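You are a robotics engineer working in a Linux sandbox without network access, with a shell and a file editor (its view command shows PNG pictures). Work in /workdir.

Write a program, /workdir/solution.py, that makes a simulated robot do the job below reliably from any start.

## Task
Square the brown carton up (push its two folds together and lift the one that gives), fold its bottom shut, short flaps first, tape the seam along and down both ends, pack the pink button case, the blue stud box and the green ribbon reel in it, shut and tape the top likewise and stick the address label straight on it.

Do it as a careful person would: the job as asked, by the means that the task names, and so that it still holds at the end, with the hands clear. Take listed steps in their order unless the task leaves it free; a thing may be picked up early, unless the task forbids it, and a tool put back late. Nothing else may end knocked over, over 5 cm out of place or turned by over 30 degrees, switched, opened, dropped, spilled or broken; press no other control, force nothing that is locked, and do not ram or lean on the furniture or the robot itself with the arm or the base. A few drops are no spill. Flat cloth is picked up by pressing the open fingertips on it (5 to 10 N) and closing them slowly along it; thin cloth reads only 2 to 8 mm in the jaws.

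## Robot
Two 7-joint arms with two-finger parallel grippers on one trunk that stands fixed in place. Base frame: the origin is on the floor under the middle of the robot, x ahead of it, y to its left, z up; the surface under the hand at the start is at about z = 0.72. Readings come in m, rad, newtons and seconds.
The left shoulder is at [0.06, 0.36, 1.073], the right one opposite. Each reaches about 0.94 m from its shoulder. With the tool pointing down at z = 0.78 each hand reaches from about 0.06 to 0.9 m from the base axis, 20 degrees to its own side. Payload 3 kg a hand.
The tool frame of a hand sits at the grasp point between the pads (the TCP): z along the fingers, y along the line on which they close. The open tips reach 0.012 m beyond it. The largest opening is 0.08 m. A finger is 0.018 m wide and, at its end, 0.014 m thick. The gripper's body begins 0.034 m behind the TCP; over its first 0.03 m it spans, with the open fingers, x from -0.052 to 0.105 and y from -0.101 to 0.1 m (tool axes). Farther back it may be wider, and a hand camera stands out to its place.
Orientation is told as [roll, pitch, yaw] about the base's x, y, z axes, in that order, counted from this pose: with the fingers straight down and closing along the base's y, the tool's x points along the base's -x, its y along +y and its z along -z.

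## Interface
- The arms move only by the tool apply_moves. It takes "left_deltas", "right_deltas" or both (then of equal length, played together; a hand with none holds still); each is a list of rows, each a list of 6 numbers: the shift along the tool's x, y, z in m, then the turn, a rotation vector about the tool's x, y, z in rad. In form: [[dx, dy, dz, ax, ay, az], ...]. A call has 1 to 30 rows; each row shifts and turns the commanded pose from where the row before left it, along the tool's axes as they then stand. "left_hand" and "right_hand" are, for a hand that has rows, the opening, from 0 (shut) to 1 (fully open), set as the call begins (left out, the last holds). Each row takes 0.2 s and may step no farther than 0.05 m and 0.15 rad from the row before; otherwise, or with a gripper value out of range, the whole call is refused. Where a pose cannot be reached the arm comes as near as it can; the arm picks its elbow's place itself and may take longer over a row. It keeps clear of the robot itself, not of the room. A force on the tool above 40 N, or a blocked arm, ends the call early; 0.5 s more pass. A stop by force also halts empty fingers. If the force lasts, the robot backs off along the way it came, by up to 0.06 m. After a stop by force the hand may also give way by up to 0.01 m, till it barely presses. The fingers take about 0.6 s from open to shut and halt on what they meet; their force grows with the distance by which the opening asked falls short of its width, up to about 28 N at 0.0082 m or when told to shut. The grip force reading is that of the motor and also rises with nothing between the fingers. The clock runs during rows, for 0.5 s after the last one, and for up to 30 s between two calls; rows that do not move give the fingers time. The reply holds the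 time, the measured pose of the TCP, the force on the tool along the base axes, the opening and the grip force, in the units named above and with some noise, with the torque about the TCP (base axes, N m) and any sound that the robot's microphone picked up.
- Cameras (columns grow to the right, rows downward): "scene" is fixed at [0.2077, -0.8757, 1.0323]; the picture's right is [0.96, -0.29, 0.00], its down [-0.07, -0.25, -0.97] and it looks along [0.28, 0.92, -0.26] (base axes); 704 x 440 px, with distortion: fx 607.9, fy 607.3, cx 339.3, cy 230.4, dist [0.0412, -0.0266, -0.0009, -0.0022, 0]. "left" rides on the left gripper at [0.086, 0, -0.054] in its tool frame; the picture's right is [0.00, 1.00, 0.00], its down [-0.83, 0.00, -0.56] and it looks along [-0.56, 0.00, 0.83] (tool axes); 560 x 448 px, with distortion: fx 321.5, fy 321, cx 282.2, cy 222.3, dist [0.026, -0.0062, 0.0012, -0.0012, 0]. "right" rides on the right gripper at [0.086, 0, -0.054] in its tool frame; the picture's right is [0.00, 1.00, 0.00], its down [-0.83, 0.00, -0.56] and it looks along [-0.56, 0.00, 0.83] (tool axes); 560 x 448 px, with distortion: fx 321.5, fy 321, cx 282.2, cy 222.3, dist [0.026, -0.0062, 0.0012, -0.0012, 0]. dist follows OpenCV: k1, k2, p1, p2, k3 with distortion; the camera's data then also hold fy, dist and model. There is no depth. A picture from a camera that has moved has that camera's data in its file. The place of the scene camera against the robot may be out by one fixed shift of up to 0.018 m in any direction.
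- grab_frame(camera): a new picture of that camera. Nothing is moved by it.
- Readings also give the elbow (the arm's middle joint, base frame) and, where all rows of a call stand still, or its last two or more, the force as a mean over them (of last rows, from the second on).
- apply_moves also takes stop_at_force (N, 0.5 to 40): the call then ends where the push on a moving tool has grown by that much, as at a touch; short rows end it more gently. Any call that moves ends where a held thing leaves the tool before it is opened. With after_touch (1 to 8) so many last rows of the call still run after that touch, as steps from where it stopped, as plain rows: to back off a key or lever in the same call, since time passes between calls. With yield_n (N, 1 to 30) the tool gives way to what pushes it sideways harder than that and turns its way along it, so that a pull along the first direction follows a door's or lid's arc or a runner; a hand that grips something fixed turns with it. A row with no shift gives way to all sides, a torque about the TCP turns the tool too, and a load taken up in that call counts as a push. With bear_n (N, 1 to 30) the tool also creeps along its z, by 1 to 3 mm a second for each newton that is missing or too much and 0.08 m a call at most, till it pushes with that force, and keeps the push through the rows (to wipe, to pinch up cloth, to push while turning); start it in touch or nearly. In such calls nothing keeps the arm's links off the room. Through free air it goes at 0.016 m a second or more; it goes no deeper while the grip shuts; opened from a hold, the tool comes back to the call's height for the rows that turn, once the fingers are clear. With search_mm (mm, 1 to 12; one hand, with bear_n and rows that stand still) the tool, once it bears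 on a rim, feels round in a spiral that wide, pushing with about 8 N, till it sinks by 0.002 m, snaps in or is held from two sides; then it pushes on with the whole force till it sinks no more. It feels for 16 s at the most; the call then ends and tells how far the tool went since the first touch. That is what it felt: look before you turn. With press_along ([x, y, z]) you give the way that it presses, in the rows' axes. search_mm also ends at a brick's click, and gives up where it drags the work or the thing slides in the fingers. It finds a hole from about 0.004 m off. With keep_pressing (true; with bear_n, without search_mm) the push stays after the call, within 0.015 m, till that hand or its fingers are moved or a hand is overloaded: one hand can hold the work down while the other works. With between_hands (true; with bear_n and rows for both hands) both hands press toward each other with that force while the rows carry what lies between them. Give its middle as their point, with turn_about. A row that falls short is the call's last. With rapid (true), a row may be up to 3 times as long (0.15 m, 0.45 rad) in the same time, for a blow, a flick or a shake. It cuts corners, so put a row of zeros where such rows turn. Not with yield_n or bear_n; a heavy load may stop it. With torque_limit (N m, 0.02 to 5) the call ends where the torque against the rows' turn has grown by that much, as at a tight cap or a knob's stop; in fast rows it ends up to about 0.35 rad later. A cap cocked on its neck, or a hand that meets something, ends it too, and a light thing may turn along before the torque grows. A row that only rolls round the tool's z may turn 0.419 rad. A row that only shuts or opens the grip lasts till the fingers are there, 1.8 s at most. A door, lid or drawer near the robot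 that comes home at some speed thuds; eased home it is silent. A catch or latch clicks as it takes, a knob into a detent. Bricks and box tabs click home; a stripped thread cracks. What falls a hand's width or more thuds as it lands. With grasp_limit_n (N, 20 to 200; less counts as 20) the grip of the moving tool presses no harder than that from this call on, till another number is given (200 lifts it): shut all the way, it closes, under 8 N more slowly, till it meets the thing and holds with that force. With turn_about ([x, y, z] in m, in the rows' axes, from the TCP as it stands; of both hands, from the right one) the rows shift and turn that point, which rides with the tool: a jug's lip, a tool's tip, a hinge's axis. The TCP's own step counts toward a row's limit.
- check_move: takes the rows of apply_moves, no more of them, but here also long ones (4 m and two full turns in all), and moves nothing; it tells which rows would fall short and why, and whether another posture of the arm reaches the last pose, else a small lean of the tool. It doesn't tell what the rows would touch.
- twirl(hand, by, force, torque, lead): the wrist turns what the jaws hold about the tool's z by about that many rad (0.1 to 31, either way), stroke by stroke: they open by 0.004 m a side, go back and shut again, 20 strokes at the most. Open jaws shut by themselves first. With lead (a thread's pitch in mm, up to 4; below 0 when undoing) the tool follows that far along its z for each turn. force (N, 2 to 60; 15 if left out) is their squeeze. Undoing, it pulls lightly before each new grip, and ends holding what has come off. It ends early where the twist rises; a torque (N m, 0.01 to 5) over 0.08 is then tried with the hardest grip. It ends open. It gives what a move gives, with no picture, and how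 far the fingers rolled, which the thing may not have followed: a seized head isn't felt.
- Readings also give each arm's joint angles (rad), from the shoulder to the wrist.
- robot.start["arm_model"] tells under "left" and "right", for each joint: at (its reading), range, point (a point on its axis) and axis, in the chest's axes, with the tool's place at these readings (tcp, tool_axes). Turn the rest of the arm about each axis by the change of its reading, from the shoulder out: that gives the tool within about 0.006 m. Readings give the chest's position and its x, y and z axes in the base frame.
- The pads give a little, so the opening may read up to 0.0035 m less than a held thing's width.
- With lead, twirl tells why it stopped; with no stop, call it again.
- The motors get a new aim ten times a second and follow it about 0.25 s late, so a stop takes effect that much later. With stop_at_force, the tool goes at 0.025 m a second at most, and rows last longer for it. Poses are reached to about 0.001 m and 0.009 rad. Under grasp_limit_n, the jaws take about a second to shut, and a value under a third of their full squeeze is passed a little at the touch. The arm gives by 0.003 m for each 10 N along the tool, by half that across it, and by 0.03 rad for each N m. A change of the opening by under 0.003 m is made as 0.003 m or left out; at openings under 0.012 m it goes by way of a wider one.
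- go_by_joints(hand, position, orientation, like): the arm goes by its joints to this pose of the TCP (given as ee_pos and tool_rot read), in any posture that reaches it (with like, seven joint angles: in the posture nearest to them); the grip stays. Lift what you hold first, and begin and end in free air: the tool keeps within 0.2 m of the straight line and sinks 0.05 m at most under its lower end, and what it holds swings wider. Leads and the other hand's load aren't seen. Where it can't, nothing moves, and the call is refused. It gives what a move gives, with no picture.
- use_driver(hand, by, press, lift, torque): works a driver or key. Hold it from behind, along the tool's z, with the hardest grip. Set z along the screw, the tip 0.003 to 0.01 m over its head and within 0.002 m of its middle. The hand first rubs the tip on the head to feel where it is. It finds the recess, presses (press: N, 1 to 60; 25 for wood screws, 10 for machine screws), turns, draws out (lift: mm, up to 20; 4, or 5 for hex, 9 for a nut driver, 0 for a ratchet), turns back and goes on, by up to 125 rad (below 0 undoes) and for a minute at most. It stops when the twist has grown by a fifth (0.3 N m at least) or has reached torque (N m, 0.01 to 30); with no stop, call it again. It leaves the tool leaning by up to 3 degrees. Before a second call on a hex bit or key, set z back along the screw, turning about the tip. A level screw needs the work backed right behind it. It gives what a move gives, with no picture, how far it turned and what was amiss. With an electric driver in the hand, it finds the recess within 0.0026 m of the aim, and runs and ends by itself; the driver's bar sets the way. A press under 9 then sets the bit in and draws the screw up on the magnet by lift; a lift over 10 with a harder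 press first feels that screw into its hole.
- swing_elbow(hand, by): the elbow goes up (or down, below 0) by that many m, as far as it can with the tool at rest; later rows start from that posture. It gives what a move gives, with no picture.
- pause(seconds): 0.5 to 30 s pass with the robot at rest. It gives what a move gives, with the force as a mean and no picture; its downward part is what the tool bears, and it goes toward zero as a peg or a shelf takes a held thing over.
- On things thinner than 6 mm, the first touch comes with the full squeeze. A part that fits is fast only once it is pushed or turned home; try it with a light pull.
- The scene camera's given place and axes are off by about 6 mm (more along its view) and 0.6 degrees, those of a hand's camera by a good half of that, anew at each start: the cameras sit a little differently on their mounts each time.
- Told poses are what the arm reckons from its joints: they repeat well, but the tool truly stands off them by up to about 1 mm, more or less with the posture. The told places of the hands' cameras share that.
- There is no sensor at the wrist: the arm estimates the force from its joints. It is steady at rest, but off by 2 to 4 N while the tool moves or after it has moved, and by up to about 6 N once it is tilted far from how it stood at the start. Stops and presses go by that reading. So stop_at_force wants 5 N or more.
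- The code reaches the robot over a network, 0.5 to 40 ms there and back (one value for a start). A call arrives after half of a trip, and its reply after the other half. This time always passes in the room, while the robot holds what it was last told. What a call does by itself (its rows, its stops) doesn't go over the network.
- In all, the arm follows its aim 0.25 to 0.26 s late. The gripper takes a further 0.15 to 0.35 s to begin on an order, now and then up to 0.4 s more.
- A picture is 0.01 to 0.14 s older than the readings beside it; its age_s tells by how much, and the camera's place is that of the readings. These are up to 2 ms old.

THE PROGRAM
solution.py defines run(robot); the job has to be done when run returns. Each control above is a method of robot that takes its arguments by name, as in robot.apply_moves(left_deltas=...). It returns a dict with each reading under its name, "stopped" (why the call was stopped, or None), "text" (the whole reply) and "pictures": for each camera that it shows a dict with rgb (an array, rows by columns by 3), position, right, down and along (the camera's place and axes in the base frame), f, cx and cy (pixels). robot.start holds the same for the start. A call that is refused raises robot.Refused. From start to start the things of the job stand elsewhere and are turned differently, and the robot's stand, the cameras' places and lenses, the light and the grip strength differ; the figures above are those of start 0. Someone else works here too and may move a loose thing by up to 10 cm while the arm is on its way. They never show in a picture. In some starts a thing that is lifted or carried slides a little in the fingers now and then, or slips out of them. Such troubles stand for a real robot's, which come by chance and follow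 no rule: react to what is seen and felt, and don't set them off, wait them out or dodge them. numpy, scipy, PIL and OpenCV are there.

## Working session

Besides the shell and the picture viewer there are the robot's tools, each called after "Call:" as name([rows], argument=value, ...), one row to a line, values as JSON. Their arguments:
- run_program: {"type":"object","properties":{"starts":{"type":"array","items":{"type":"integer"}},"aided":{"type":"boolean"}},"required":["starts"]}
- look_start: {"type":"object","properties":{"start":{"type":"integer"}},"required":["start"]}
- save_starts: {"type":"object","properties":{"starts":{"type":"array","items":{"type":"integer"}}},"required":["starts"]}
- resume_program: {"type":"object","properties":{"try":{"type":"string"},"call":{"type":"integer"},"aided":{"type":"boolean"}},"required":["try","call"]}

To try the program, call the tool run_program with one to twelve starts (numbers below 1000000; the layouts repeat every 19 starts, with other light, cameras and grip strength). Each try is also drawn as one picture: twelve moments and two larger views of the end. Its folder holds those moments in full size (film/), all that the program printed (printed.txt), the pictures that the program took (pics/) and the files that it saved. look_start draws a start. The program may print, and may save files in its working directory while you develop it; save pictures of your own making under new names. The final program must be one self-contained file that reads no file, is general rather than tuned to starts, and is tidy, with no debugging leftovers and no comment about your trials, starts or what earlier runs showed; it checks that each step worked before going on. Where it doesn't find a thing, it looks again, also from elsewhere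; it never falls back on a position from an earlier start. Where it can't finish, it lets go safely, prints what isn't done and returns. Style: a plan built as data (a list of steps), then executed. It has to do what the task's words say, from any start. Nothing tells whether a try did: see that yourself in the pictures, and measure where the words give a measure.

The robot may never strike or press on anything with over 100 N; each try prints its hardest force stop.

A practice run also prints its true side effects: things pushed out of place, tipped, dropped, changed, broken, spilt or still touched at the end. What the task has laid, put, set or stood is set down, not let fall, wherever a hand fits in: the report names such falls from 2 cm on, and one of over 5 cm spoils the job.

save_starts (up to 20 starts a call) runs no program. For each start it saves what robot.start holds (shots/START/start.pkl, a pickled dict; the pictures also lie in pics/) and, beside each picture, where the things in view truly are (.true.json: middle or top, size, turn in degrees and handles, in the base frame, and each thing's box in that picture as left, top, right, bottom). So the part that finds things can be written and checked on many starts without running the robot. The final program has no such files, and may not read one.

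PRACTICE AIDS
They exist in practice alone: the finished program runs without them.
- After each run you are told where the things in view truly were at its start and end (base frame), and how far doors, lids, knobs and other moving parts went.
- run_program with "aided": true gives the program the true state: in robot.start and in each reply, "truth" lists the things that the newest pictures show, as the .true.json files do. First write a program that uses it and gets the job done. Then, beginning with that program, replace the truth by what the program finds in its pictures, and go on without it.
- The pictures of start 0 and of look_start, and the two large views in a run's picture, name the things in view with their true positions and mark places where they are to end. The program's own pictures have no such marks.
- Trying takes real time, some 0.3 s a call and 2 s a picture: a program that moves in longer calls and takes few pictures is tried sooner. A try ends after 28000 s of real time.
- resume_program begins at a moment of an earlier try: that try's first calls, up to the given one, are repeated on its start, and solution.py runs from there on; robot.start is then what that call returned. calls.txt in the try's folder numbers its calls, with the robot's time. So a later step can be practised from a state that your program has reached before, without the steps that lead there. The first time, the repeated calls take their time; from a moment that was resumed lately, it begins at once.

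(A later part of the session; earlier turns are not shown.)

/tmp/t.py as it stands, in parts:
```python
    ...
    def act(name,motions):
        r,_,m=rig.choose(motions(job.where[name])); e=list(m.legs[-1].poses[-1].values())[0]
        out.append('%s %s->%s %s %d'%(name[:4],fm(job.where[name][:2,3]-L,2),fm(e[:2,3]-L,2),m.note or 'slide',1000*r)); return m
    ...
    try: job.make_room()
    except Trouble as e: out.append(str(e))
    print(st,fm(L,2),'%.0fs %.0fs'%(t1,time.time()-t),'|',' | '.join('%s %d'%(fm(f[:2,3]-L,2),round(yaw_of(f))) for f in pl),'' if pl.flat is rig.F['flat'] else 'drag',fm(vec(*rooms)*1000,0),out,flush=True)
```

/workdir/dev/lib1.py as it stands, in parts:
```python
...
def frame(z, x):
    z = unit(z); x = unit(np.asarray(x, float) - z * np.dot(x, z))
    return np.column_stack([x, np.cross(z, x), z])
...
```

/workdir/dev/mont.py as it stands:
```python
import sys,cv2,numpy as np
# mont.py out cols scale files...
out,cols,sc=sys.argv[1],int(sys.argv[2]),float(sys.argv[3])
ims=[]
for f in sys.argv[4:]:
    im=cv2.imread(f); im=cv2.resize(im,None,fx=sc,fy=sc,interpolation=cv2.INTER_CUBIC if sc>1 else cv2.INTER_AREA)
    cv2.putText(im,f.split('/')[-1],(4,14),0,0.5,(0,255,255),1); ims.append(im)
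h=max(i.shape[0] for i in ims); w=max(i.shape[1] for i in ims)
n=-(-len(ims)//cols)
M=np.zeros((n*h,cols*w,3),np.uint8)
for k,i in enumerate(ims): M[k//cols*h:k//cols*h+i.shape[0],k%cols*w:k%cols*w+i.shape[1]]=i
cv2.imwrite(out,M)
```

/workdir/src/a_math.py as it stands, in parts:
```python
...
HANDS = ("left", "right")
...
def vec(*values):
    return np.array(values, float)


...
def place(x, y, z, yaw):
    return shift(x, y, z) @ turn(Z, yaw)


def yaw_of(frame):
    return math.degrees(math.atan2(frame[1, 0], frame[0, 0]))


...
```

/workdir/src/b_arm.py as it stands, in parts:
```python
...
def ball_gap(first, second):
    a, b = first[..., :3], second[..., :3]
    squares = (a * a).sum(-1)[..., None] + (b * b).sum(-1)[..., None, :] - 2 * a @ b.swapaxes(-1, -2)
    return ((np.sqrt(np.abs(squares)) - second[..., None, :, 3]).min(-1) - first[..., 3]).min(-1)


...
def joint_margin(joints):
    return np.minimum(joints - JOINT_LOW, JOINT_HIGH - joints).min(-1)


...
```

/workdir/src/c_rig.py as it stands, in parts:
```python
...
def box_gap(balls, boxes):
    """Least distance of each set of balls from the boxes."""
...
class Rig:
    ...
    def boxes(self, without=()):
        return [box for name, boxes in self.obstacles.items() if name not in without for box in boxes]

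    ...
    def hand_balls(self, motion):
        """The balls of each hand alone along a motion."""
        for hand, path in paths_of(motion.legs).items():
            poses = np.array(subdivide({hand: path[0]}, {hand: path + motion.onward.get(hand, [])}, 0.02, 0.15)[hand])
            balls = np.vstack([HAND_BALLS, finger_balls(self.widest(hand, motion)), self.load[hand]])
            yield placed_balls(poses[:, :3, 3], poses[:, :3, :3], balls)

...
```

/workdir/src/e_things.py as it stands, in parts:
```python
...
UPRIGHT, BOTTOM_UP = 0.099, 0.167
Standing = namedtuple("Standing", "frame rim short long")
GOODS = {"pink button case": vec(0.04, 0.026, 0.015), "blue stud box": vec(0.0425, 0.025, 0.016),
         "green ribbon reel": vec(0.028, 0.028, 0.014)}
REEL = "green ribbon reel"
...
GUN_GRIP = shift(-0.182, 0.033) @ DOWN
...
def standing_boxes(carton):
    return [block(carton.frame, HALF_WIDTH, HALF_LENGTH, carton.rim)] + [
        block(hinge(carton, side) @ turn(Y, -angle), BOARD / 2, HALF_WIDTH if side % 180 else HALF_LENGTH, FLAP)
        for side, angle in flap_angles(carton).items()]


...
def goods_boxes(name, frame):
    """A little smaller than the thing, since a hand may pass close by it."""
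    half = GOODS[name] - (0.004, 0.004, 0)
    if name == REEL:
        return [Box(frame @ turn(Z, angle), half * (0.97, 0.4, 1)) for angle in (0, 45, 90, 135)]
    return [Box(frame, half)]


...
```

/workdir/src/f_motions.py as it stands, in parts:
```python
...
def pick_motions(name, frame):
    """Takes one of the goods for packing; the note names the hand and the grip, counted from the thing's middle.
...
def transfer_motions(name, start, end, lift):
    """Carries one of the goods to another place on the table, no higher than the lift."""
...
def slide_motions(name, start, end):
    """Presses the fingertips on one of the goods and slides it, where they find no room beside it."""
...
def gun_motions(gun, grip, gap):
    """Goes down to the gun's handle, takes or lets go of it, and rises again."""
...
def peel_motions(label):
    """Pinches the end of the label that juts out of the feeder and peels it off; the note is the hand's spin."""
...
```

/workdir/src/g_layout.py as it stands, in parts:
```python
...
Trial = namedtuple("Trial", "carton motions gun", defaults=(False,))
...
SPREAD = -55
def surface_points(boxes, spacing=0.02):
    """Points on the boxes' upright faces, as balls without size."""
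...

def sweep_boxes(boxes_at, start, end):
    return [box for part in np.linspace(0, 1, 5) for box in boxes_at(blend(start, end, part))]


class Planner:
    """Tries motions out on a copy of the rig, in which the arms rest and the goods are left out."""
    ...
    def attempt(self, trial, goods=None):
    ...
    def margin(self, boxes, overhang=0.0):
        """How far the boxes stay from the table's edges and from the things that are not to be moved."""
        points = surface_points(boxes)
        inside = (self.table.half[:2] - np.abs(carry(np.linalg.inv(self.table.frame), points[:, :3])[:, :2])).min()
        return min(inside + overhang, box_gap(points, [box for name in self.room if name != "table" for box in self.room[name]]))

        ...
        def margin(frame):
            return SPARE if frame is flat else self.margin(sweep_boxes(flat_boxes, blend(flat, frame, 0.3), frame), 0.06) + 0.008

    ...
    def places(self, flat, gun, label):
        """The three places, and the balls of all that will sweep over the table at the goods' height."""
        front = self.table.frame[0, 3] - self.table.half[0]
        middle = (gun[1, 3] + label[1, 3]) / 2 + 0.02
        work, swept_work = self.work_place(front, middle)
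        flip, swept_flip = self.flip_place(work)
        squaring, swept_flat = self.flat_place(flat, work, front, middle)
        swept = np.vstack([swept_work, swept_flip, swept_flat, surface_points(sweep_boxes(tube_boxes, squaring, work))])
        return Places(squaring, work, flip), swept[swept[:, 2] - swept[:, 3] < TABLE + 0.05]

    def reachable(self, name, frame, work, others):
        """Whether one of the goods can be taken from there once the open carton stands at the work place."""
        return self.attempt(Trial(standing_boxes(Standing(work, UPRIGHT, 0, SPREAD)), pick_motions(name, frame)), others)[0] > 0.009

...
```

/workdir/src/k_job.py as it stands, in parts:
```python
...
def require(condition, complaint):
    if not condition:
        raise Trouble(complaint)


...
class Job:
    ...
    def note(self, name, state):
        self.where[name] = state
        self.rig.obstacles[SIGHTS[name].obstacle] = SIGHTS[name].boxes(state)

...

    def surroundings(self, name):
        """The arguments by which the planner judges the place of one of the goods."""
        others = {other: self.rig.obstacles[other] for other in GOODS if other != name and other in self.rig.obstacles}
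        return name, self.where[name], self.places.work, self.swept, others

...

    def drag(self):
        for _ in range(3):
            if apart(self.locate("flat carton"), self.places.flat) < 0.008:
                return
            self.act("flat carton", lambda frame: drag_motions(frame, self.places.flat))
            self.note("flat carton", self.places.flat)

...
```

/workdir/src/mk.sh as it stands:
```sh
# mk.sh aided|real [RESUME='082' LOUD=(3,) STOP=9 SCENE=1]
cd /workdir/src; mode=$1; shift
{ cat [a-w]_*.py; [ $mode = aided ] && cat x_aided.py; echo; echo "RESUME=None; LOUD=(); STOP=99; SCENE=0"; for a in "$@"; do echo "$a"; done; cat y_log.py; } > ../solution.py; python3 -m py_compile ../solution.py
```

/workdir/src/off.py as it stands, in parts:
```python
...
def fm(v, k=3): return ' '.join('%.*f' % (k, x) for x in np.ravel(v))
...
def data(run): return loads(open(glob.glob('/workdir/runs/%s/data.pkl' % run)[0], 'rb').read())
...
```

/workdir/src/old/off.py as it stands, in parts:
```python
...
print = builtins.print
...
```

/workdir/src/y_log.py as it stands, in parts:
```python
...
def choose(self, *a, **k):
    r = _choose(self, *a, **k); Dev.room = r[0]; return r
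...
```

```bash
cd /workdir/src; python3 - <<'E'
s=open('g_layout.py').read()
a=s.index('    def reachable')
s=s[:a]+'''    def access(self, name, frame, work, others):
        """The room for taking one of the goods from there once the open carton stands at the work place."""
        return self.attempt(Trial(standing_boxes(Standing(work, UPRIGHT, 0, SPREAD)), pick_motions(name, frame)), others)[0]

    def free_spots(self, name, frame, work, swept, others):
        """Places where one of the goods is out of the way and within reach, the nearest first."""
        half, crowd = GOODS[name], [box for boxes in others.values() for box in boxes]
        grid = frame[:3, 3] + vec(*itertools.product(np.arange(-0.3, 0.3, 0.015), np.arange(-0.6, 0.6, 0.015), [0]))
        probes = np.pad(grid, ((0, 0), (0, 1)), constant_values=half[1])[:, None]
        fixed = [box for key in self.room if key != "table" for box in self.room[key]]
        free = (box_gap(probes, fixed + crowd) > 0.02) & (box_gap(probes - (0, 0, 0.03, half[1]), [self.table]) < -0.01)
        grid = grid[free][ball_gap(probes[free], swept) > 0.012]
        grid = grid[np.argsort(np.linalg.norm(grid - frame[:3, 3], axis=1))]
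        while len(grid):
            spots = (place(*grid[0], yaw_of(frame) + angle) for angle in (0, 30, -30, 60, -60, 90)[:1 if name == REEL else None])
            spot = next((spot for spot in spots if self.margin(boxes := goods_boxes(name, spot)) > 0.014
                         and box_gap(surface_points(boxes), crowd) > 0.03 and box_gap(swept, boxes) > 0.018
                         and self.access(name, spot, work, others) > 0.011), None)
            if spot is not None:
                yield spot
            grid = grid[np.linalg.norm(grid - grid[0], axis=1) > (0 if spot is None else 0.04)]
'''
open('g_layout.py','w').write(s)
s=open('k_job.py').read()
a=s.index('    def surroundings'); b=s.index('    def drag')
s=s[:a]+'''    def neighbours(self, name):
        return {key: boxes for key, boxes in self.rig.obstacles.items() if key != name and key in (*GOODS, "carton")}

    def access(self, name):
        return Planner(self.rig).access(name, self.where[name], self.places.work, self.neighbours(name))

    def shifts(self, name, start, end):
        """The ways to bring one of the goods to another place: carried just over what lies between, or slid."""
        way = surface_points(sweep_boxes(lambda frame: goods_boxes(name, frame), start, end, 15), 0.01)
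        around = self.rig.boxes((name, "table"))
        needed = min(0.012, box_gap(surface_points(goods_boxes(name, start), 0.01), around) - 0.002)
        free = [lift for lift in (0, 0.025, 0.05, 0.1) if box_gap(way + (0, 0, lift, 0), around) > needed]
        if free:
            yield from transfer_motions(name, start, end, max(free[0], 0.025))
        if 0 in free:
            yield from slide_motions(name, start, end)

    def relocate(self, name, swept):
        """Brings one of the goods to the nearest place where it is clear of the swept room; tells whether there was one."""
        spots = Planner(self.rig).free_spots(name, self.where[name], self.places.work, swept, self.neighbours(name))
        for spot in itertools.islice(spots, 14):
            if self.rig.choose(self.shifts(name, self.where[name], spot), enough=0.012)[0] > 0.006:
                self.act(name, lambda frame: self.shifts(name, frame, spot))
                self.note(name, spot)
                return True
        return False

    def make_room(self):
        """Moves those of the goods that are in the way or hard to get at, in an order in which that can be done."""
        for _ in range(3 * len(GOODS)):
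            blocking = [name for name in GOODS if box_gap(self.swept, self.rig.obstacles[name]) < 0.01]
            hemmed = [name for name in GOODS if self.access(name) < 0.008]
            moves = [(name, self.swept) for name in GOODS if name in blocking + hemmed]
            moves += [(name, self.swept[:1]) for name in blocking if name in hemmed]
            if not any(self.relocate(*move) for move in moves):
                break
        require(not blocking, "there is no other place for them")

'''+s[b:]
open('k_job.py','w').write(s)
s=open('g_layout.py').read()
s=s.replace('''def sweep_boxes(boxes_at, start, end):
    return [box for part in np.linspace(0, 1, 5)''','''def sweep_boxes(boxes_at, start, end, count=5):
    return [box for part in np.linspace(0, 1, count)''')
open('g_layout.py','w').write(s)
E
sed -i 's/    except Trouble as e: out.append(str(e))/    except Trouble as e: out.append(str(e))\n    out.append(fm([1000*job.access(n) for n in GOODS],0))/' /tmp/t.py
export OMP_NUM_THREADS=1; (timeout 560 python3 /tmp/t.py 0 > /tmp/a.txt & timeout 560 python3 /tmp/t.py 1 > /tmp/b.txt; wait); sort -n /tmp/a.txt /tmp/b.txt | cut -d'|' -f1,4
```

```text
0 0.74 -0.21 11s 60s | -0.30 0.03 0 drag 23 16 18 ['gree -0.14 0.17->-0.41 -0.22 right 7', '28 20 21']
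1 0.79 -0.16 6s 13s | -0.34 0.02 0 drag 20 23 19 ['blue -0.31 0.27->-0.31 0.28 slide 36', 'gree -0.19 0.06->-0.15 0.05 left 27', '25 20 11']
2 0.73 -0.22 24s 71s | -0.31 0.06 0 drag 20 19 12 ['gree -0.15 0.15->0.03 0.33 left 12', 'blue -0.27 0.29->-0.28 0.27 slide 9', 'blue -0.28 0.27->-0.41 -0.20 right 15', '27 22 25']
3 0.74 -0.26 7s 17s | -0.30 0.03 0 drag 21 18 19 ['pink -0.40 0.29->-0.43 0.34 left 21', 'blue -0.30 0.30->-0.30 0.32 slide 33', 'gree -0.15 0.15->-0.19 0.22 left 20', '50 20 15']
4 0.79 -0.16 8s 9s | -0.34 0.00 0 drag 20 21 20 ['24 20 9']
5 0.74 -0.31 5s 12s | -0.30 0.04 0 drag 21 20 19 ['pink -0.36 0.29->-0.43 0.32 left 23', 'blue -0.26 0.28->-0.24 0.29 slide 11', 'gree -0.19 0.14->-0.17 0.17 left 23', '55 22 17']
6 0.74 -0.16 7s 50s | -0.30 0.00 0 drag 21 16 30 ['blue -0.33 0.27->-0.32 0.26 left 20', 'gree -0.14 0.17->-0.29 -0.24 right 7', '50 22 22']
7 0.84 -0.20 12s 18s | -0.32 0.03 0 drag 20 19 25 ['blue -0.33 0.27->-0.31 0.33 slide 22', 'gree -0.15 0.17->-0.15 0.14 left 18', '52 20 18']
8 0.74 -0.11 9s 21s | -0.30 -0.02 0 drag 19 17 18 ['pink -0.44 0.26->-0.44 0.29 left 25', 'blue -0.31 0.25->-0.33 0.28 left 25', 'gree -0.17 0.01->-0.15 0.10 left 27', '32 20 20']
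9 0.83 -0.26 9s 13s | -0.32 0.07 0 drag 23 27 18 ['pink -0.39 0.29->-0.45 0.35 left 30', 'blue -0.24 0.32->-0.24 0.32 slide 19', '17 21 20']
10 0.79 -0.31 31s 35s | -0.34 0.05 0 drag 18 18 12 ['blue -0.27 0.32->-0.27 0.32 slide 11', 'gree -0.19 0.12->-0.17 0.12 left 30', '18 20 14']
11 0.84 -0.21 10s 31s | -0.32 0.04 0 drag 20 21 20 ['blue -0.37 0.30->-0.33 0.33 slide 26', 'pink -0.36 0.23->-0.26 0.27 left 7', '13 16 16']
12 0.84 -0.26 25s 27s | -0.32 -0.01 0 drag 16 22 18 ['pink -0.42 0.30->-0.44 0.32 right 38', '24 26 20']
13 0.84 -0.26 17s 22s | -0.32 0.03 0 drag 17 17 20 ['pink -0.43 0.25->-0.45 0.33 left 29', 'blue -0.33 0.29->-0.33 0.35 slide 25', '23 29 11']
14 0.74 -0.21 11s 56s | -0.30 0.03 0 drag 23 16 18 ['gree -0.15 0.07->-0.15 -0.19 slide 15', 'blue -0.27 0.27->-0.33 0.27 slide 8', 'blue -0.33 0.27->-0.29 0.33 left 24', '30 20 13']
15 0.74 -0.31 28s 40s | -0.32 0.05 4 drag 23 17 11 ['pink -0.42 0.29->-0.18 -0.04 right 21', 'blue -0.30 0.30->-0.33 0.36 left 19', 'gree -0.17 0.10->-0.15 0.15 left 23', '13 26 11']
16 0.74 -0.16 5s 6s | -0.30 0.01 0 drag 22 21 16 ['28 21 18']
17 0.74 -0.21 24s 46s | -0.30 0.04 0 drag 23 18 14 ['pink -0.44 0.32->-0.44 0.32 left 25', 'blue -0.32 0.27->-0.33 0.37 left 22', 'gree -0.17 0.08->-0.15 -0.16 slide 18', '25 20 15']
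18 0.75 -0.24 13s 19s | -0.31 -0.02 -4 drag 19 15 19 ['pink -0.38 0.24->-0.44 0.26 left 21', 'blue -0.30 0.30->-0.33 0.33 slide 9', 'gree -0.20 0.14->-0.18 0.16 left 26', '26 34 14']
```

```bash
cd /workdir/src; python3 - <<'E'
s=open('g_layout.py').read()
s=s.replace('''        swept = np.vstack([swept_work, swept_flip, swept_flat, surface_points(sweep_boxes(tube_boxes, squaring, work))])
''','''        fetching = [balls.reshape(-1, 4) for motion in (*gun_motions(gun, GUN_GRIP, 0), *peel_motions(label))
                    for balls in self.rig.hand_balls(motion)]
        swept = np.vstack([swept_work, swept_flip, swept_flat, surface_points(sweep_boxes(tube_boxes, squaring, work)), *fetching])
''')
open('g_layout.py','w').write(s)
E
bash mk.sh aided
```

```text
(no output)
```

Call:
run_program(starts=[4,16,12,1], aided=true)

```text
start 4: the program ran to its end; ended at 159 s after 95 calls; force stops 0; side effects: none; picture: runs/083_start4/film.png
truly, at the start (base frame, m): brown carton middle [0.477, -0.091, 0.722], turned -113.0 degrees; pink button case middle [0.377, 0.191, 0.735], turned -152.0 degrees; brown carton inside top [0.439, -0.074, 0.793], turned -113.0 degrees; blue stud box middle [0.482, 0.138, 0.736], turned 89.0 degrees; green ribbon reel middle [0.657, 0.01, 0.734], turned -70.0 degrees; address label middle [0.639, 0.155, 0.795], turned -91.0 degrees; brown carton back top flap middle [0.499, -0.252, 0.731], turned to 0.0 degrees (shut 90.0, open 0.0); brown carton front top flap middle [0.554, -0.123, 0.722], turned to 0.0 degrees (shut 90.0, open 0.0); brown carton left top flap middle [0.565, -0.09, 0.728], turned to 0.0 degrees (shut 90.0, open 0.0); brown carton back wall middle [0.422, -0.219, 0.731], turned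 to 178.0 degrees (shut 90.0, open 0.0); leaflet middle [0.793, -0.16, 0.853], turned -90.0 degrees; brown carton left wall middle [0.491, -0.058, 0.728], turned to 2.0 degrees (shut 90.0, open 0.0); red tape gun middle [0.505, -0.428, 0.749], turned 8.0 degrees; label feeder middle [0.665, 0.155, 0.757], turned -91.0 degrees; brown carton back bottom flap middle [0.345, -0.186, 0.731], turned to 0.0 degrees (shut 90.0, open 0.0); brown carton front bottom flap middle [0.4, -0.058, 0.722], turned to 0.0 degrees (shut 90.0, open 0.0)
truly, at the end (base frame, m): pink button case middle [0.377, 0.191, 0.735], turned -152.0 degrees; brown carton inside top [0.35, 0.023, 0.793], turned -88.0 degrees; blue stud box middle [0.481, 0.176, 0.736], turned 91.0 degrees; green ribbon reel middle [0.643, 0.024, 0.734], turned -70.0 degrees; address label middle [0.639, 0.155, 0.795], turned -91.0 degrees; brown carton back bottom flap middle [0.312, -0.1, 0.795], turned to 0.1 degrees (shut 90.0, open 0.0); brown carton back wall middle [0.396, -0.097, 0.795], turned to 150.2 degrees (shut 90.0, open 0.0); brown carton left wall middle [0.391, 0.069, 0.76], turned to 29.8 degrees (shut 90.0, open 0.0); brown carton back top flap middle [0.48, -0.095, 0.795], turned to 0.1 degrees (shut 90.0, open 0.0); brown carton right bottom flap middle [0.317, -0.145, 0.757], turned to -0.0 degrees (shut 90.0, open 0.0); brown carton left top flap middle [0.471, 0.071, 0.76], turned to 0.9 degrees (shut 90.0, open 0.0); brown carton right wall middle [0.397, -0.143, 0.757], turned to 29.8 degrees (shut 90.0, open 0.0); brown carton left bottom flap middle [0.311, 0.067, 0.76], turned to 0.0 degrees (shut 90.0, open 0.0); brown carton right top flap middle [0.477, -0.14, 0.757], turned to 0.0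 degrees (shut 90.0, open 0.0); brown carton front top flap middle [0.476, 0.027, 0.722], turned to 0.1 degrees (shut 90.0, open 0.0); brown carton front bottom flap middle [0.309, 0.022, 0.722], turned to 0.1 degrees (shut 90.0, open 0.0)
truly, parts that move: brown carton back top flap turns from 90 (shut) to 0 (open) degrees: 0 at the start, 0 to 0.1 on the way, 0.1 at the end; brown carton front top flap turns from 90 (shut) to 0 (open) degrees: 0 at the start, 0 to 0.1 on the way, 0.1 at the end; brown carton left top flap turns from 90 (shut) to 0 (open) degrees: 0 at the start, 0 to 0.9 on the way, 0.9 at the end; brown carton back wall turns from 90 (shut) to 0 (open) degrees: 178 at the start, 102.5 to 178 on the way, 150.2 at the end; brown carton left wall turns from 90 (shut) to 0 (open) degrees: 2 at the start, 2 to 77.5 on the way, 29.8 at the end; brown carton back bottom flap turns from 90 (shut) to 0 (open) degrees: 0 at the start, 0 to 0.1 on the way, 0.1 at the end; brown carton front bottom flap turns from 90 (shut) to 0 (open) degrees: 0 at the start, 0 to 0.1 on the way, 0.1 at the end; brown carton left bottom flap turns from 90 (shut) to 0 (open) degrees: 0 at the start, 0 to 0 on the way, 0 at the end

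start 16: the program ran to its end; ended at 77 s after 57 calls; force stops 1, the hardest at 40 N; side effects: none; picture: runs/083_start16/film.png
truly, at the start (base frame, m): brown carton middle [0.397, -0.105, 0.722], turned -84.0 degrees; pink button case middle [0.308, 0.106, 0.735], turned -179.0 degrees; brown carton inside top [0.356, -0.11, 0.793], turned -84.0 degrees; blue stud box middle [0.413, 0.121, 0.736], turned 164.0 degrees; green ribbon reel middle [0.577, 0.012, 0.734], turned -59.0 degrees; address label middle [0.585, 0.147, 0.795], turned -80.0 degrees; leaflet middle [0.743, -0.16, 0.853], turned -90.0 degrees; label feeder middle [0.611, 0.152, 0.757], turned -80.0 degrees; brown carton back top flap middle [0.496, -0.235, 0.731], turned to 0.0 degrees (shut 90.0, open 0.0); red tape gun middle [0.463, -0.451, 0.749], turned 2.0 degrees; brown carton back wall middle [0.413, -0.244, 0.731], turned to 178.0 degrees (shut 90.0, open 0.0); brown carton front top flap middle [0.481, -0.096, 0.722], turned to 0.0 degrees (shut 90.0, open 0.0); brown carton left top flap middle [0.473, -0.062, 0.728], turned to 0.0 degrees (shut 90.0, open 0.0); red thread cone middle [0.582, -0.568, 0.774], turned -90.0 degrees; brown carton back bottom flap middle [0.33, -0.254, 0.731], turned to 0.0 degrees (shut 90.0, open 0.0); brown carton left wall middle [0.394, -0.07, 0.728], turned to 2.0 degrees (shut 90.0, open 0.0)
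truly, at the end (base frame, m): brown carton middle [0.376, -0.071, 0.722], turned -86.0 degrees; pink button case middle [0.308, 0.106, 0.735], turned -179.0 degrees; brown carton inside top [0.334, -0.074, 0.793], turned -86.0 degrees; blue stud box middle [0.413, 0.121, 0.736], turned 164.0 degrees; green ribbon reel middle [0.577, 0.012, 0.734], turned -59.0 degrees; address label middle [0.585, 0.147, 0.795], turned -80.0 degrees; brown carton left wall middle [0.374, -0.036, 0.728], turned to 2.0 degrees (shut 90.0, open 0.0); brown carton left top flap middle [0.454, -0.031, 0.728], turned to 0.0 degrees (shut 90.0, open 0.0); brown carton left bottom flap middle [0.294, -0.041, 0.728], turned to 0.0 degrees (shut 90.0, open 0.0); brown carton back wall middle [0.386, -0.21, 0.731], turned to 178.0 degrees (shut 90.0, open 0.0); brown carton front top flap middle [0.46, -0.065, 0.722], turned to 0.1 degrees (shut 90.0, open 0.0); brown carton front bottom flap middle [0.293, -0.076, 0.722], turned to 0.1 degrees (shut 90.0, open 0.0); brown carton back top flap middle [0.469, -0.205, 0.731], turned to 0.0 degrees (shut 90.0, open 0.0); brown carton back bottom flap middle [0.302, -0.216, 0.731], turned to 0.0 degrees (shut 90.0, open 0.0); red tape gun middle [0.463, -0.451, 0.749], turned 2.0 degrees; label feeder middle [0.611, 0.152, 0.757], turned -80.0 degrees
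truly, parts that move: brown carton back top flap turns from 90 (shut) to 0 (open) degrees: 0 at the start, 0 to 0 on the way, 0 at the end; brown carton back wall turns from 90 (shut) to 0 (open) degrees: 178 at the start, 178 to 178 on the way, 178 at the end; brown carton front top flap turns from 90 (shut) to 0 (open) degrees: 0 at the start, 0 to 0.1 on the way, 0.1 at the end; brown carton left top flap turns from 90 (shut) to 0 (open) degrees: 0 at the start, 0 to 0 on the way, 0 at the end; brown carton back bottom flap turns from 90 (shut) to 0 (open) degrees: 0 at the start, 0 to 0 on the way, 0 at the end; brown carton left wall turns from 90 (shut) to 0 (open) degrees: 2 at the start, 2 to 2 on the way, 2 at the end; brown carton left bottom flap turns from 90 (shut) to 0 (open) degrees: 0 at the start, 0 to 0 on the way, 0 at the end; brown carton front bottom flap turns from 90 (shut) to 0 (open) degrees: 0 at the start, 0 to 0.1 on the way, 0.1 at the end

start 12: the program ran to its end; ended at 155 s after 89 calls; force stops 0; side effects: order buttons on the floor; picture: runs/083_start12/film.png
truly, at the start (base frame, m): brown carton middle [0.501, -0.203, 0.722], turned -77.0 degrees; pink button case middle [0.421, 0.045, 0.735], turned 63.0 degrees; brown carton inside top [0.46, -0.212, 0.793], turned -77.0 degrees; blue stud box middle [0.571, 0.022, 0.736], turned 23.0 degrees; green ribbon reel middle [0.675, -0.128, 0.734], turned -11.0 degrees; address label middle [0.696, 0.031, 0.795], turned -89.0 degrees; brown carton back bottom flap middle [0.45, -0.358, 0.731], turned to 0.0 degrees (shut 90.0, open 0.0); brown carton back wall middle [0.532, -0.339, 0.731], turned to 178.0 degrees (shut 90.0, open 0.0); red tape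 gun middle [0.539, -0.528, 0.749], turned 5.0 degrees; brown carton back top flap middle [0.614, -0.321, 0.731], turned to 0.0 degrees (shut 90.0, open 0.0); brown carton front bottom flap middle [0.419, -0.221, 0.722], turned to 0.0 degrees (shut 90.0, open 0.0); brown carton left bottom flap middle [0.415, -0.186, 0.728], turned to 0.0 degrees (shut 90.0, open 0.0); brown carton left wall middle [0.493, -0.169, 0.728], turned to 2.0 degrees (shut 90.0, open 0.0); brown carton front top flap middle [0.583, -0.184, 0.722], turned to 0.0 degrees (shut 90.0, open 0.0); label feeder middle [0.722, 0.031, 0.757], turned -89.0 degrees; brown carton left top flap middle [0.571, -0.151, 0.728], turned to 0.0 degrees (shut 90.0, open 0.0)
truly, at the end (base frame, m): brown carton middle [0.445, 0.003, 0.722], turned -88.0 degrees; brown carton inside top [0.403, 0.002, 0.793], turned -88.0 degrees; blue stud box middle [0.573, 0.132, 0.736], turned -23.0 degrees; green ribbon reel middle [0.675, -0.128, 0.734], turned -11.0 degrees; address label middle [0.696, 0.031, 0.795], turned -89.0 degrees; brown carton back wall middle [0.449, -0.118, 0.796], turned to 149.8 degrees (shut 90.0, open 0.0); brown carton back top flap middle [0.533, -0.115, 0.796], turned to 0.0 degrees (shut 90.0, open 0.0); brown carton back bottom flap middle [0.365, -0.12, 0.796], turned to 0.0 degrees (shut 90.0, open 0.0); brown carton left wall middle [0.444, 0.049, 0.761], turned to 30.2 degrees (shut 90.0, open 0.0); brown carton right bottom flap middle [0.37, -0.166, 0.757], turned to 0.0 degrees (shut 90.0, open 0.0); brown carton right wall middle [0.45, -0.163, 0.757], turned to 30.2 degrees (shut 90.0, open 0.0); brown carton left top flap middle [0.524, 0.05, 0.76], turned to 0.9 degrees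 (shut 90.0, open 0.0); brown carton left bottom flap middle [0.364, 0.046, 0.761], turned to 0.0 degrees (shut 90.0, open 0.0); brown carton right top flap middle [0.53, -0.161, 0.757], turned to -0.0 degrees (shut 90.0, open 0.0); brown carton front top flap middle [0.529, 0.005, 0.722], turned to 0.1 degrees (shut 90.0, open 0.0); brown carton front bottom flap middle [0.362, 0.001, 0.722], turned to 0.1 degrees (shut 90.0, open 0.0)
truly, parts that move: brown carton back bottom flap turns from 90 (shut) to 0 (open) degrees: 0 at the start, 0 to 0 on the way, 0 at the end; brown carton back wall turns from 90 (shut) to 0 (open) degrees: 178 at the start, 100.2 to 178 on the way, 149.8 at the end; brown carton back top flap turns from 90 (shut) to 0 (open) degrees: 0 at the start, 0 to 0 on the way, 0 at the end; brown carton front bottom flap turns from 90 (shut) to 0 (open) degrees: 0 at the start, 0 to 0.1 on the way, 0.1 at the end; brown carton left bottom flap turns from 90 (shut) to 0 (open) degrees: 0 at the start, 0 to 0 on the way, 0 at the end; brown carton left wall turns from 90 (shut) to 0 (open) degrees: 2 at the start, 2 to 79.8 on the way, 30.2 at the end; brown carton front top flap turns from 90 (shut) to 0 (open) degrees: 0 at the start, 0 to 0.1 on the way, 0.1 at the end; brown carton left top flap turns from 90 (shut) to 0 (open) degrees: 0 at the start, 0 to 0.9 on the way, 0.9 at the end

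start 1: the program ran to its end; ended at 40 s after 30 calls; force stops 1, the hardest at 40 N; side effects: none; picture: runs/083_start1/film.png
truly, at the start (base frame, m): pink button case middle [0.371, 0.165, 0.735], turned 65.0 degrees; brown carton inside top [0.39, -0.116, 0.793], turned -76.0 degrees; blue stud box middle [0.483, 0.107, 0.736], turned 115.0 degrees; green ribbon reel middle [0.608, -0.098, 0.734], turned -102.0 degrees; address label middle [0.631, 0.156, 0.795], turned -110.0 degrees; label feeder middle [0.656, 0.147, 0.757], turned -110.0 degrees; brown carton back wall middle [0.465, -0.242, 0.731], turned to 178.0 degrees (shut 90.0, open 0.0); brown carton back top flap middle [0.546, -0.221, 0.731], turned to 0.0 degrees (shut 90.0, open 0.0); red tape gun middle [0.504, -0.43, 0.749], turned 3.0 degrees; brown carton back bottom flap middle [0.384, -0.262, 0.731], turned to 0.0 degrees (shut 90.0, open 0.0); brown carton front top flap middle [0.512, -0.086, 0.722], turned to 0.0 degrees (shut 90.0, open 0.0); brown carton front bottom flap middle [0.35, -0.126, 0.722], turned to 0.0 degrees (shut 90.0, open 0.0); brown carton left wall middle [0.422, -0.072, 0.728], turned to 2.0 degrees (shut 90.0, open 0.0); brown carton left top flap middle [0.5, -0.053, 0.728], turned to 0.0 degrees (shut 90.0, open 0.0); brown carton left bottom flap middle [0.345, -0.091, 0.728], turned to 0.0 degrees (shut 90.0, open 0.0); leaflet middle [0.793, -0.16, 0.853], turned -90.0 degrees
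truly, at the end (base frame, m): brown carton middle [0.431, -0.106, 0.722], turned -76.0 degrees; brown carton inside top [0.39, -0.116, 0.793], turned -76.0 degrees; blue stud box middle [0.483, 0.107, 0.736], turned 115.0 degrees; green ribbon reel middle [0.608, -0.098, 0.734], turned -102.0 degrees; address label middle [0.631, 0.156, 0.795], turned -110.0 degrees; brown carton left top flap middle [0.5, -0.053, 0.728], turned to 0.0 degrees (shut 90.0, open 0.0); label feeder middle [0.656, 0.147, 0.757], turned -110.0 degrees; brown carton left wall middle [0.422, -0.072, 0.728], turned to 2.0 degrees (shut 90.0, open 0.0); brown carton front top flap middle [0.512, -0.086, 0.722], turned to 0.0 degrees (shut 90.0, open 0.0); brown carton left bottom flap middle [0.345, -0.091, 0.728], turned to 0.0 degrees (shut 90.0, open 0.0); brown carton front bottom flap middle [0.35, -0.126, 0.722], turned to 0.0 degrees (shut 90.0, open 0.0); brown carton back top flap middle [0.546, -0.221, 0.731], turned to 0.0 degrees (shut 90.0, open 0.0); brown carton back wall middle [0.465, -0.242, 0.731], turned to 178.0 degrees (shut 90.0, open 0.0); brown carton back bottom flap middle [0.384, -0.262, 0.731], turned to 0.0 degrees (shut 90.0, open 0.0); leaflet middle [0.793, -0.16, 0.853], turned -90.0 degrees; red tape gun middle [0.504, -0.43, 0.749], turned 3.0 degrees
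truly, parts that move: brown carton back wall turns from 90 (shut) to 0 (open) degrees: 178 at the start, 178 to 178 on the way, 178 at the end; brown carton back top flap turns from 90 (shut) to 0 (open) degrees: 0 at the start, 0 to 0 on the way, 0 at the end; brown carton back bottom flap turns from 90 (shut) to 0 (open) degrees: 0 at the start, 0 to 0 on the way, 0 at the end; brown carton front top flap turns from 90 (shut) to 0 (open) degrees: 0 at the start, 0 to 0 on the way, 0 at the end; brown carton front bottom flap turns from 90 (shut) to 0 (open) degrees: 0 at the start, 0 to 0 on the way, 0 at the end; brown carton left wall turns from 90 (shut) to 0 (open) degrees: 2 at the start, 2 to 2 on the way, 2 at the end; brown carton left top flap turns from 90 (shut) to 0 (open) degrees: 0 at the start, 0 to 0 on the way, 0 at the end; brown carton left bottom flap turns from 90 (shut) to 0 (open) degrees: 0 at the start, 0 to 0 on the way, 0 at the end
```

```bash
cd /workdir; cat > src/lg.sh <<'E'
# lg.sh [run no] [start]: logs of the last (or given) run
cd /workdir/runs; n=${1:-$(ls | tail -1 | cut -c1-3)}
for d in ${n}_start${2:-*}; do echo "--- $d"; cut -c1-${W:-200} $d/log.txt; done
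E
bash src/lg.sh
```

```text
--- 083_start1
== 0 @0 t=0 (0s) look the table over
   places 0.398 -0.054 3 | 0.418 -0.139 -19 | 0.458 -0.139 0
== 1 @25 t=28 (51s) move the goods out of the way
   STOP 30 stopped in row 5 (left hand): the force on the tool passed its limit at 40 N (the readings are from after the stop); the commanded pose is now the measured one
Could not move the goods out of the way: stopped in row 5 (left hand): the force on the tool passed its limit at 40 N (the readings are from after the stop); the commanded pose is now the measured one
== end @30 t=40 (68s) cpu 5 {'go_by_joints': 39, 'apply_moves': 15, 'grab_frame': 10}
--- 083_start12
== 0 @0 t=0 (0s) look the table over
   places 0.468 -0.140 3 | 0.480 -0.272 -32 | 0.520 -0.272 0
== 1 @26 t=30 (73s) move the goods out of the way
== 2 @37 t=70 (115s) slide the flat carton to where there is room
   (42 pink button case 0.421 0.045 0.735 63.0 -> 0.405 0.060 0.735 123.0 t0)
   see 43 flat carton off 0 0 -0.0  [2.0, 178.0]
   see 60 flat carton off 2 -2 0.0  [2.0, 178.0]
== 3 @60 t=103 (155s) square the carton up
   heard 71 ['thud', 'thud', 'thud']
   (78 pink button case 0.405 0.060 0.735 123.0 -> 0.808 -0.075 0.015 158.0 t0)
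   (78 blue stud box 0.571 0.022 0.736 23.0 -> 0.573 0.132 0.736 -23.0 t0)
Could not square the carton up: the squared carton is not to be seen
== end @89 t=155 (226s) cpu 24 {'go_by_joints': 90, 'apply_moves': 84, 'grab_frame': 22, 'pause': 6}
--- 083_start16
== 0 @0 t=0 (0s) look the table over
   places 0.375 -0.070 3 | 0.400 -0.155 -16 | 0.440 -0.155 0
== 1 @25 t=29 (55s) move the goods out of the way
== 2 @25 t=29 (56s) slide the flat carton to where there is room
   see 32 flat carton off 0 0 -0.0  [2.0, 178.0]
   see 49 flat carton off 2 -2 1.0  [2.0, 178.0]
== 3 @49 t=66 (112s) square the carton up
   room 53 10
   STOP 57 stopped in row 9 (left hand): the force on the tool passed its limit at 40 N (the readings are from after the stop); the commanded pose is now the measured one
Could not square the carton up: stopped in row 9 (left hand): the force on the tool passed its limit at 40 N (the readings are from after the stop); the commanded pose is now the measured one
== end @57 t=77 (125s) cpu 5 {'go_by_joints': 69, 'apply_moves': 32, 'grab_frame': 17}
--- 083_start4
== 0 @0 t=0 (0s) look the table over
   places 0.398 -0.047 3 | 0.418 -0.157 -19 | 0.458 -0.157 0
== 1 @25 t=28 (58s) move the goods out of the way
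   room 28 8
== 2 @33 t=48 (85s) slide the flat carton to where there is room
   (39 green ribbon reel 0.657 0.010 0.734 -70.0 -> 0.643 0.024 0.734 -70.0 t0)
   see 40 flat carton off -0 0 -0.0  [178.0, 2.0, 2.0]
   see 59 flat carton off 2 -0 0.0  [2.0, 178.0]
== 3 @59 t=88 (137s) square the carton up
   room 63 11
   REFUSED 76 go_by_joints: it found no way there; nothing moved right -0.62 -1.05 -0.13 1.11 -0.26 0.57 -0.55
   (83 blue stud box 0.482 0.138 0.736 89.0 -> 0.481 0.176 0.736 91.0 t0)
Could not square the carton up: the squared carton is not to be seen
== end @94 t=159 (223s) cpu 9 {'go_by_joints': 103, 'apply_moves': 84, 'grab_frame': 22, 'pause': 2}
```

```bash
cd /workdir/src; cat >> off.py <<'E'
def trace(run, a, b, hands=HANDS, frame=None):
    D = data(run)['reps']
    for n in range(a, b + 1):
        r = D[n]
        if r['control'] == 'grab_frame': continue
        for h in hands:
            aim = D[n + 1]['aim'][h] if n + 1 in D else r['aim'][h]; p = vec(*r[h + '_ee_pos'])
            print(n, r['control'][:5], 't=%.1f' % r['t'], h[0], 'p', fm(p, 4), 'e', fm((p - aim[:3, 3]) * 1000, 1), 'F', fm(r[h + '_wrist_force'], 1), 'g', r[h + '_finger_gap'], 'q', fm(r[h + '_joint angles'], 2) if joint_margin(vec(*r[h + '_joint angles'])) < 0.15 else '')
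E
cat > /tmp/t2.py <<'E'
exec(open('/workdir/src/off.py').read())
trace('083_start1',27,30,['left']); print(); trace('083_start16',54,57); print(); trace('083_start4',66,72); print(); trace('083_start12',66,70)
E
python3 /tmp/t2.py; cd ..; python3 dev/mont.py /tmp/m.png 3 0.9 runs/083_start1/pics/029_left.png runs/083_start16/pics/05[56]_*.png; ls runs/083_start1/film
```

```text
27 go_by t=36.1 l p 0.4831 0.1069 0.8840 e 0.1 -0.1 -0.0 F -0.4 0.3 -0.2 g 0.0799 q 
28 apply t=38.6 l p 0.4828 0.1066 0.7843 e -0.2 -0.4 0.3 F -0.5 -0.9 0.6 g 0.0204 q 
30 apply t=40.3 l p 0.4831 0.1072 0.7647 e 0.1 0.2 -19.3 F -0.2 -0.5 -0.3 g 0.0204 q 

54 apply t=75.2 l p 0.3680 0.0532 0.7504 e -0.2 -0.1 -0.2 F -0.5 -0.7 0.6 g 0.0479 q 
54 apply t=75.2 r p 0.3952 -0.3402 0.7481 e -0.5 -0.3 -0.1 F 0.7 -2.2 2.8 g 0.0479 q 
57 apply t=77.4 l p 0.3688 0.0456 0.7335 e 0.6 -7.7 -17.1 F -0.2 -0.2 2.0 g 0.0479 q 
57 apply t=77.4 r p 0.3956 -0.3304 0.7364 e -0.1 9.5 -11.8 F -0.3 -0.2 1.0 g 0.0479 q 

67 apply t=101.0 l p 0.3948 0.0677 0.7335 e 0.6 4.3 0.9 F -1.4 13.6 5.7 g 0.048 q 
67 apply t=101.0 r p 0.4130 -0.3038 0.7372 e -0.2 -4.6 1.0 F 1.5 -11.2 -0.5 g 0.048 q 
68 apply t=105.3 l p 0.3935 0.0720 0.7334 e -0.5 3.6 -1.2 F -1.4 6.1 1.6 g 0.048 q 
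68 apply t=105.3 r p 0.4123 -0.2883 0.8023 e -0.2 -2.8 0.6 F 1.1 -8.3 0.5 g 0.048 q 
69 apply t=111.5 l p 0.3922 0.0981 0.7663 e -0.3 1.5 -1.5 F 0.8 1.7 0.1 g 0.048 q 
69 apply t=111.5 r p 0.4057 -0.1663 0.8693 e -0.5 -1.9 0.1 F 0.0 -4.8 0.2 g 0.048 q 
70 apply t=114.4 l p 0.3880 0.1791 0.9504 e -0.2 0.8 -0.2 F 1.0 -0.6 0.3 g 0.048 q 
70 apply t=114.4 r p 0.4059 -0.1647 0.8691 e -0.3 -0.3 -0.1 F 0.4 -1.4 -1.0 g 0.048 q 
71 apply t=119.3 l p 0.3882 0.1791 0.9505 e 0.0 0.8 -0.1 F -0.4 0.2 0.8 g 0.048 q 
71 apply t=119.3 r p 0.4007 -0.0671 0.8341 e -0.3 -0.9 0.2 F 1.6 0.5 0.6 g 0.048 q 
72 pause t=121.8 l p 0.3882 0.1790 0.9505 e 0.0 0.7 -0.1 F -0.3 0.1 0.7 g 0.048 q 
72 pause t=121.8 r p 0.4006 -0.0670 0.8341 e -0.4 -0.8 0.2 F 1.4 0.4 0.6 g 0.048 q 

67 apply t=113.8 l p 0.4651 -0.0278 0.7334 e 0.9 3.8 0.8 F -2.6 11.5 3.6 g 0.0479 q 
67 apply t=113.8 r p 0.4834 -0.3993 0.7374 e 0.2 -5.1 1.2 F -0.9 -9.0 -0.6 g 0.0476 q 
68 apply t=118.1 l p 0.4636 -0.0229 0.7336 e -0.4 3.7 -1.0 F -0.9 8.7 -0.6 g 0.0479 q 
68 apply t=118.1 r p 0.4829 -0.3850 0.8023 e 0.4 -4.5 0.6 F -0.2 -10.3 0.8 g 0.0476 q 
69 apply t=124.2 l p 0.4626 0.0021 0.7671 e 0.1 0.5 -0.7 F -2.0 3.4 0.1 g 0.0479 q 
69 apply t=124.2 r p 0.4768 -0.2607 0.8703 e 0.6 -1.3 1.1 F 0.1 -3.8 0.1 g 0.0476 q 
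70 apply t=127.1 l p 0.4582 0.0838 0.9501 e 0.0 0.5 -0.5 F -3.0 -0.5 -0.4 g 0.0479 q 
70 apply t=127.1 r p 0.4765 -0.2598 0.8691 e 0.3 -0.4 -0.1 F -0.5 -0.9 -1.5 g 0.0476 q 
00_0s.png
01_6s.png
02_6s.png
03_12s.png
04_19s.png
05_19s.png
06_24s.png
07_24s.png
08_34s.png
09_40s.png
10_40s.png
11_40s.png[ WARN:0@0.006] global loadsave.cpp:275 findDecoder imread_('runs/083_start1/pics/029_left.png'): can't open/read file: check file path/integrity
Traceback (most recent call last):
  File "/workdir/dev/mont.py", line 6, in <module>
    im=cv2.imread(f); im=cv2.resize(im,None,fx=sc,fy=sc,interpolation=cv2.INTER_CUBIC if sc>1 else cv2.INTER_AREA)
                         ~~~~~~~~~~^^^^^^^^^^^^^^^^^^^^^^^^^^^^^^^^^^^^^^^^^^^^^^^^^^^^^^^^^^^^^^^^^^^^^^^^^^^^^^^
cv2.error: OpenCV(4.12.0) /io/opencv/modules/imgproc/src/resize.cpp:4208: error: (-215:Assertion failed) !ssize.empty() in function 'resize'
```

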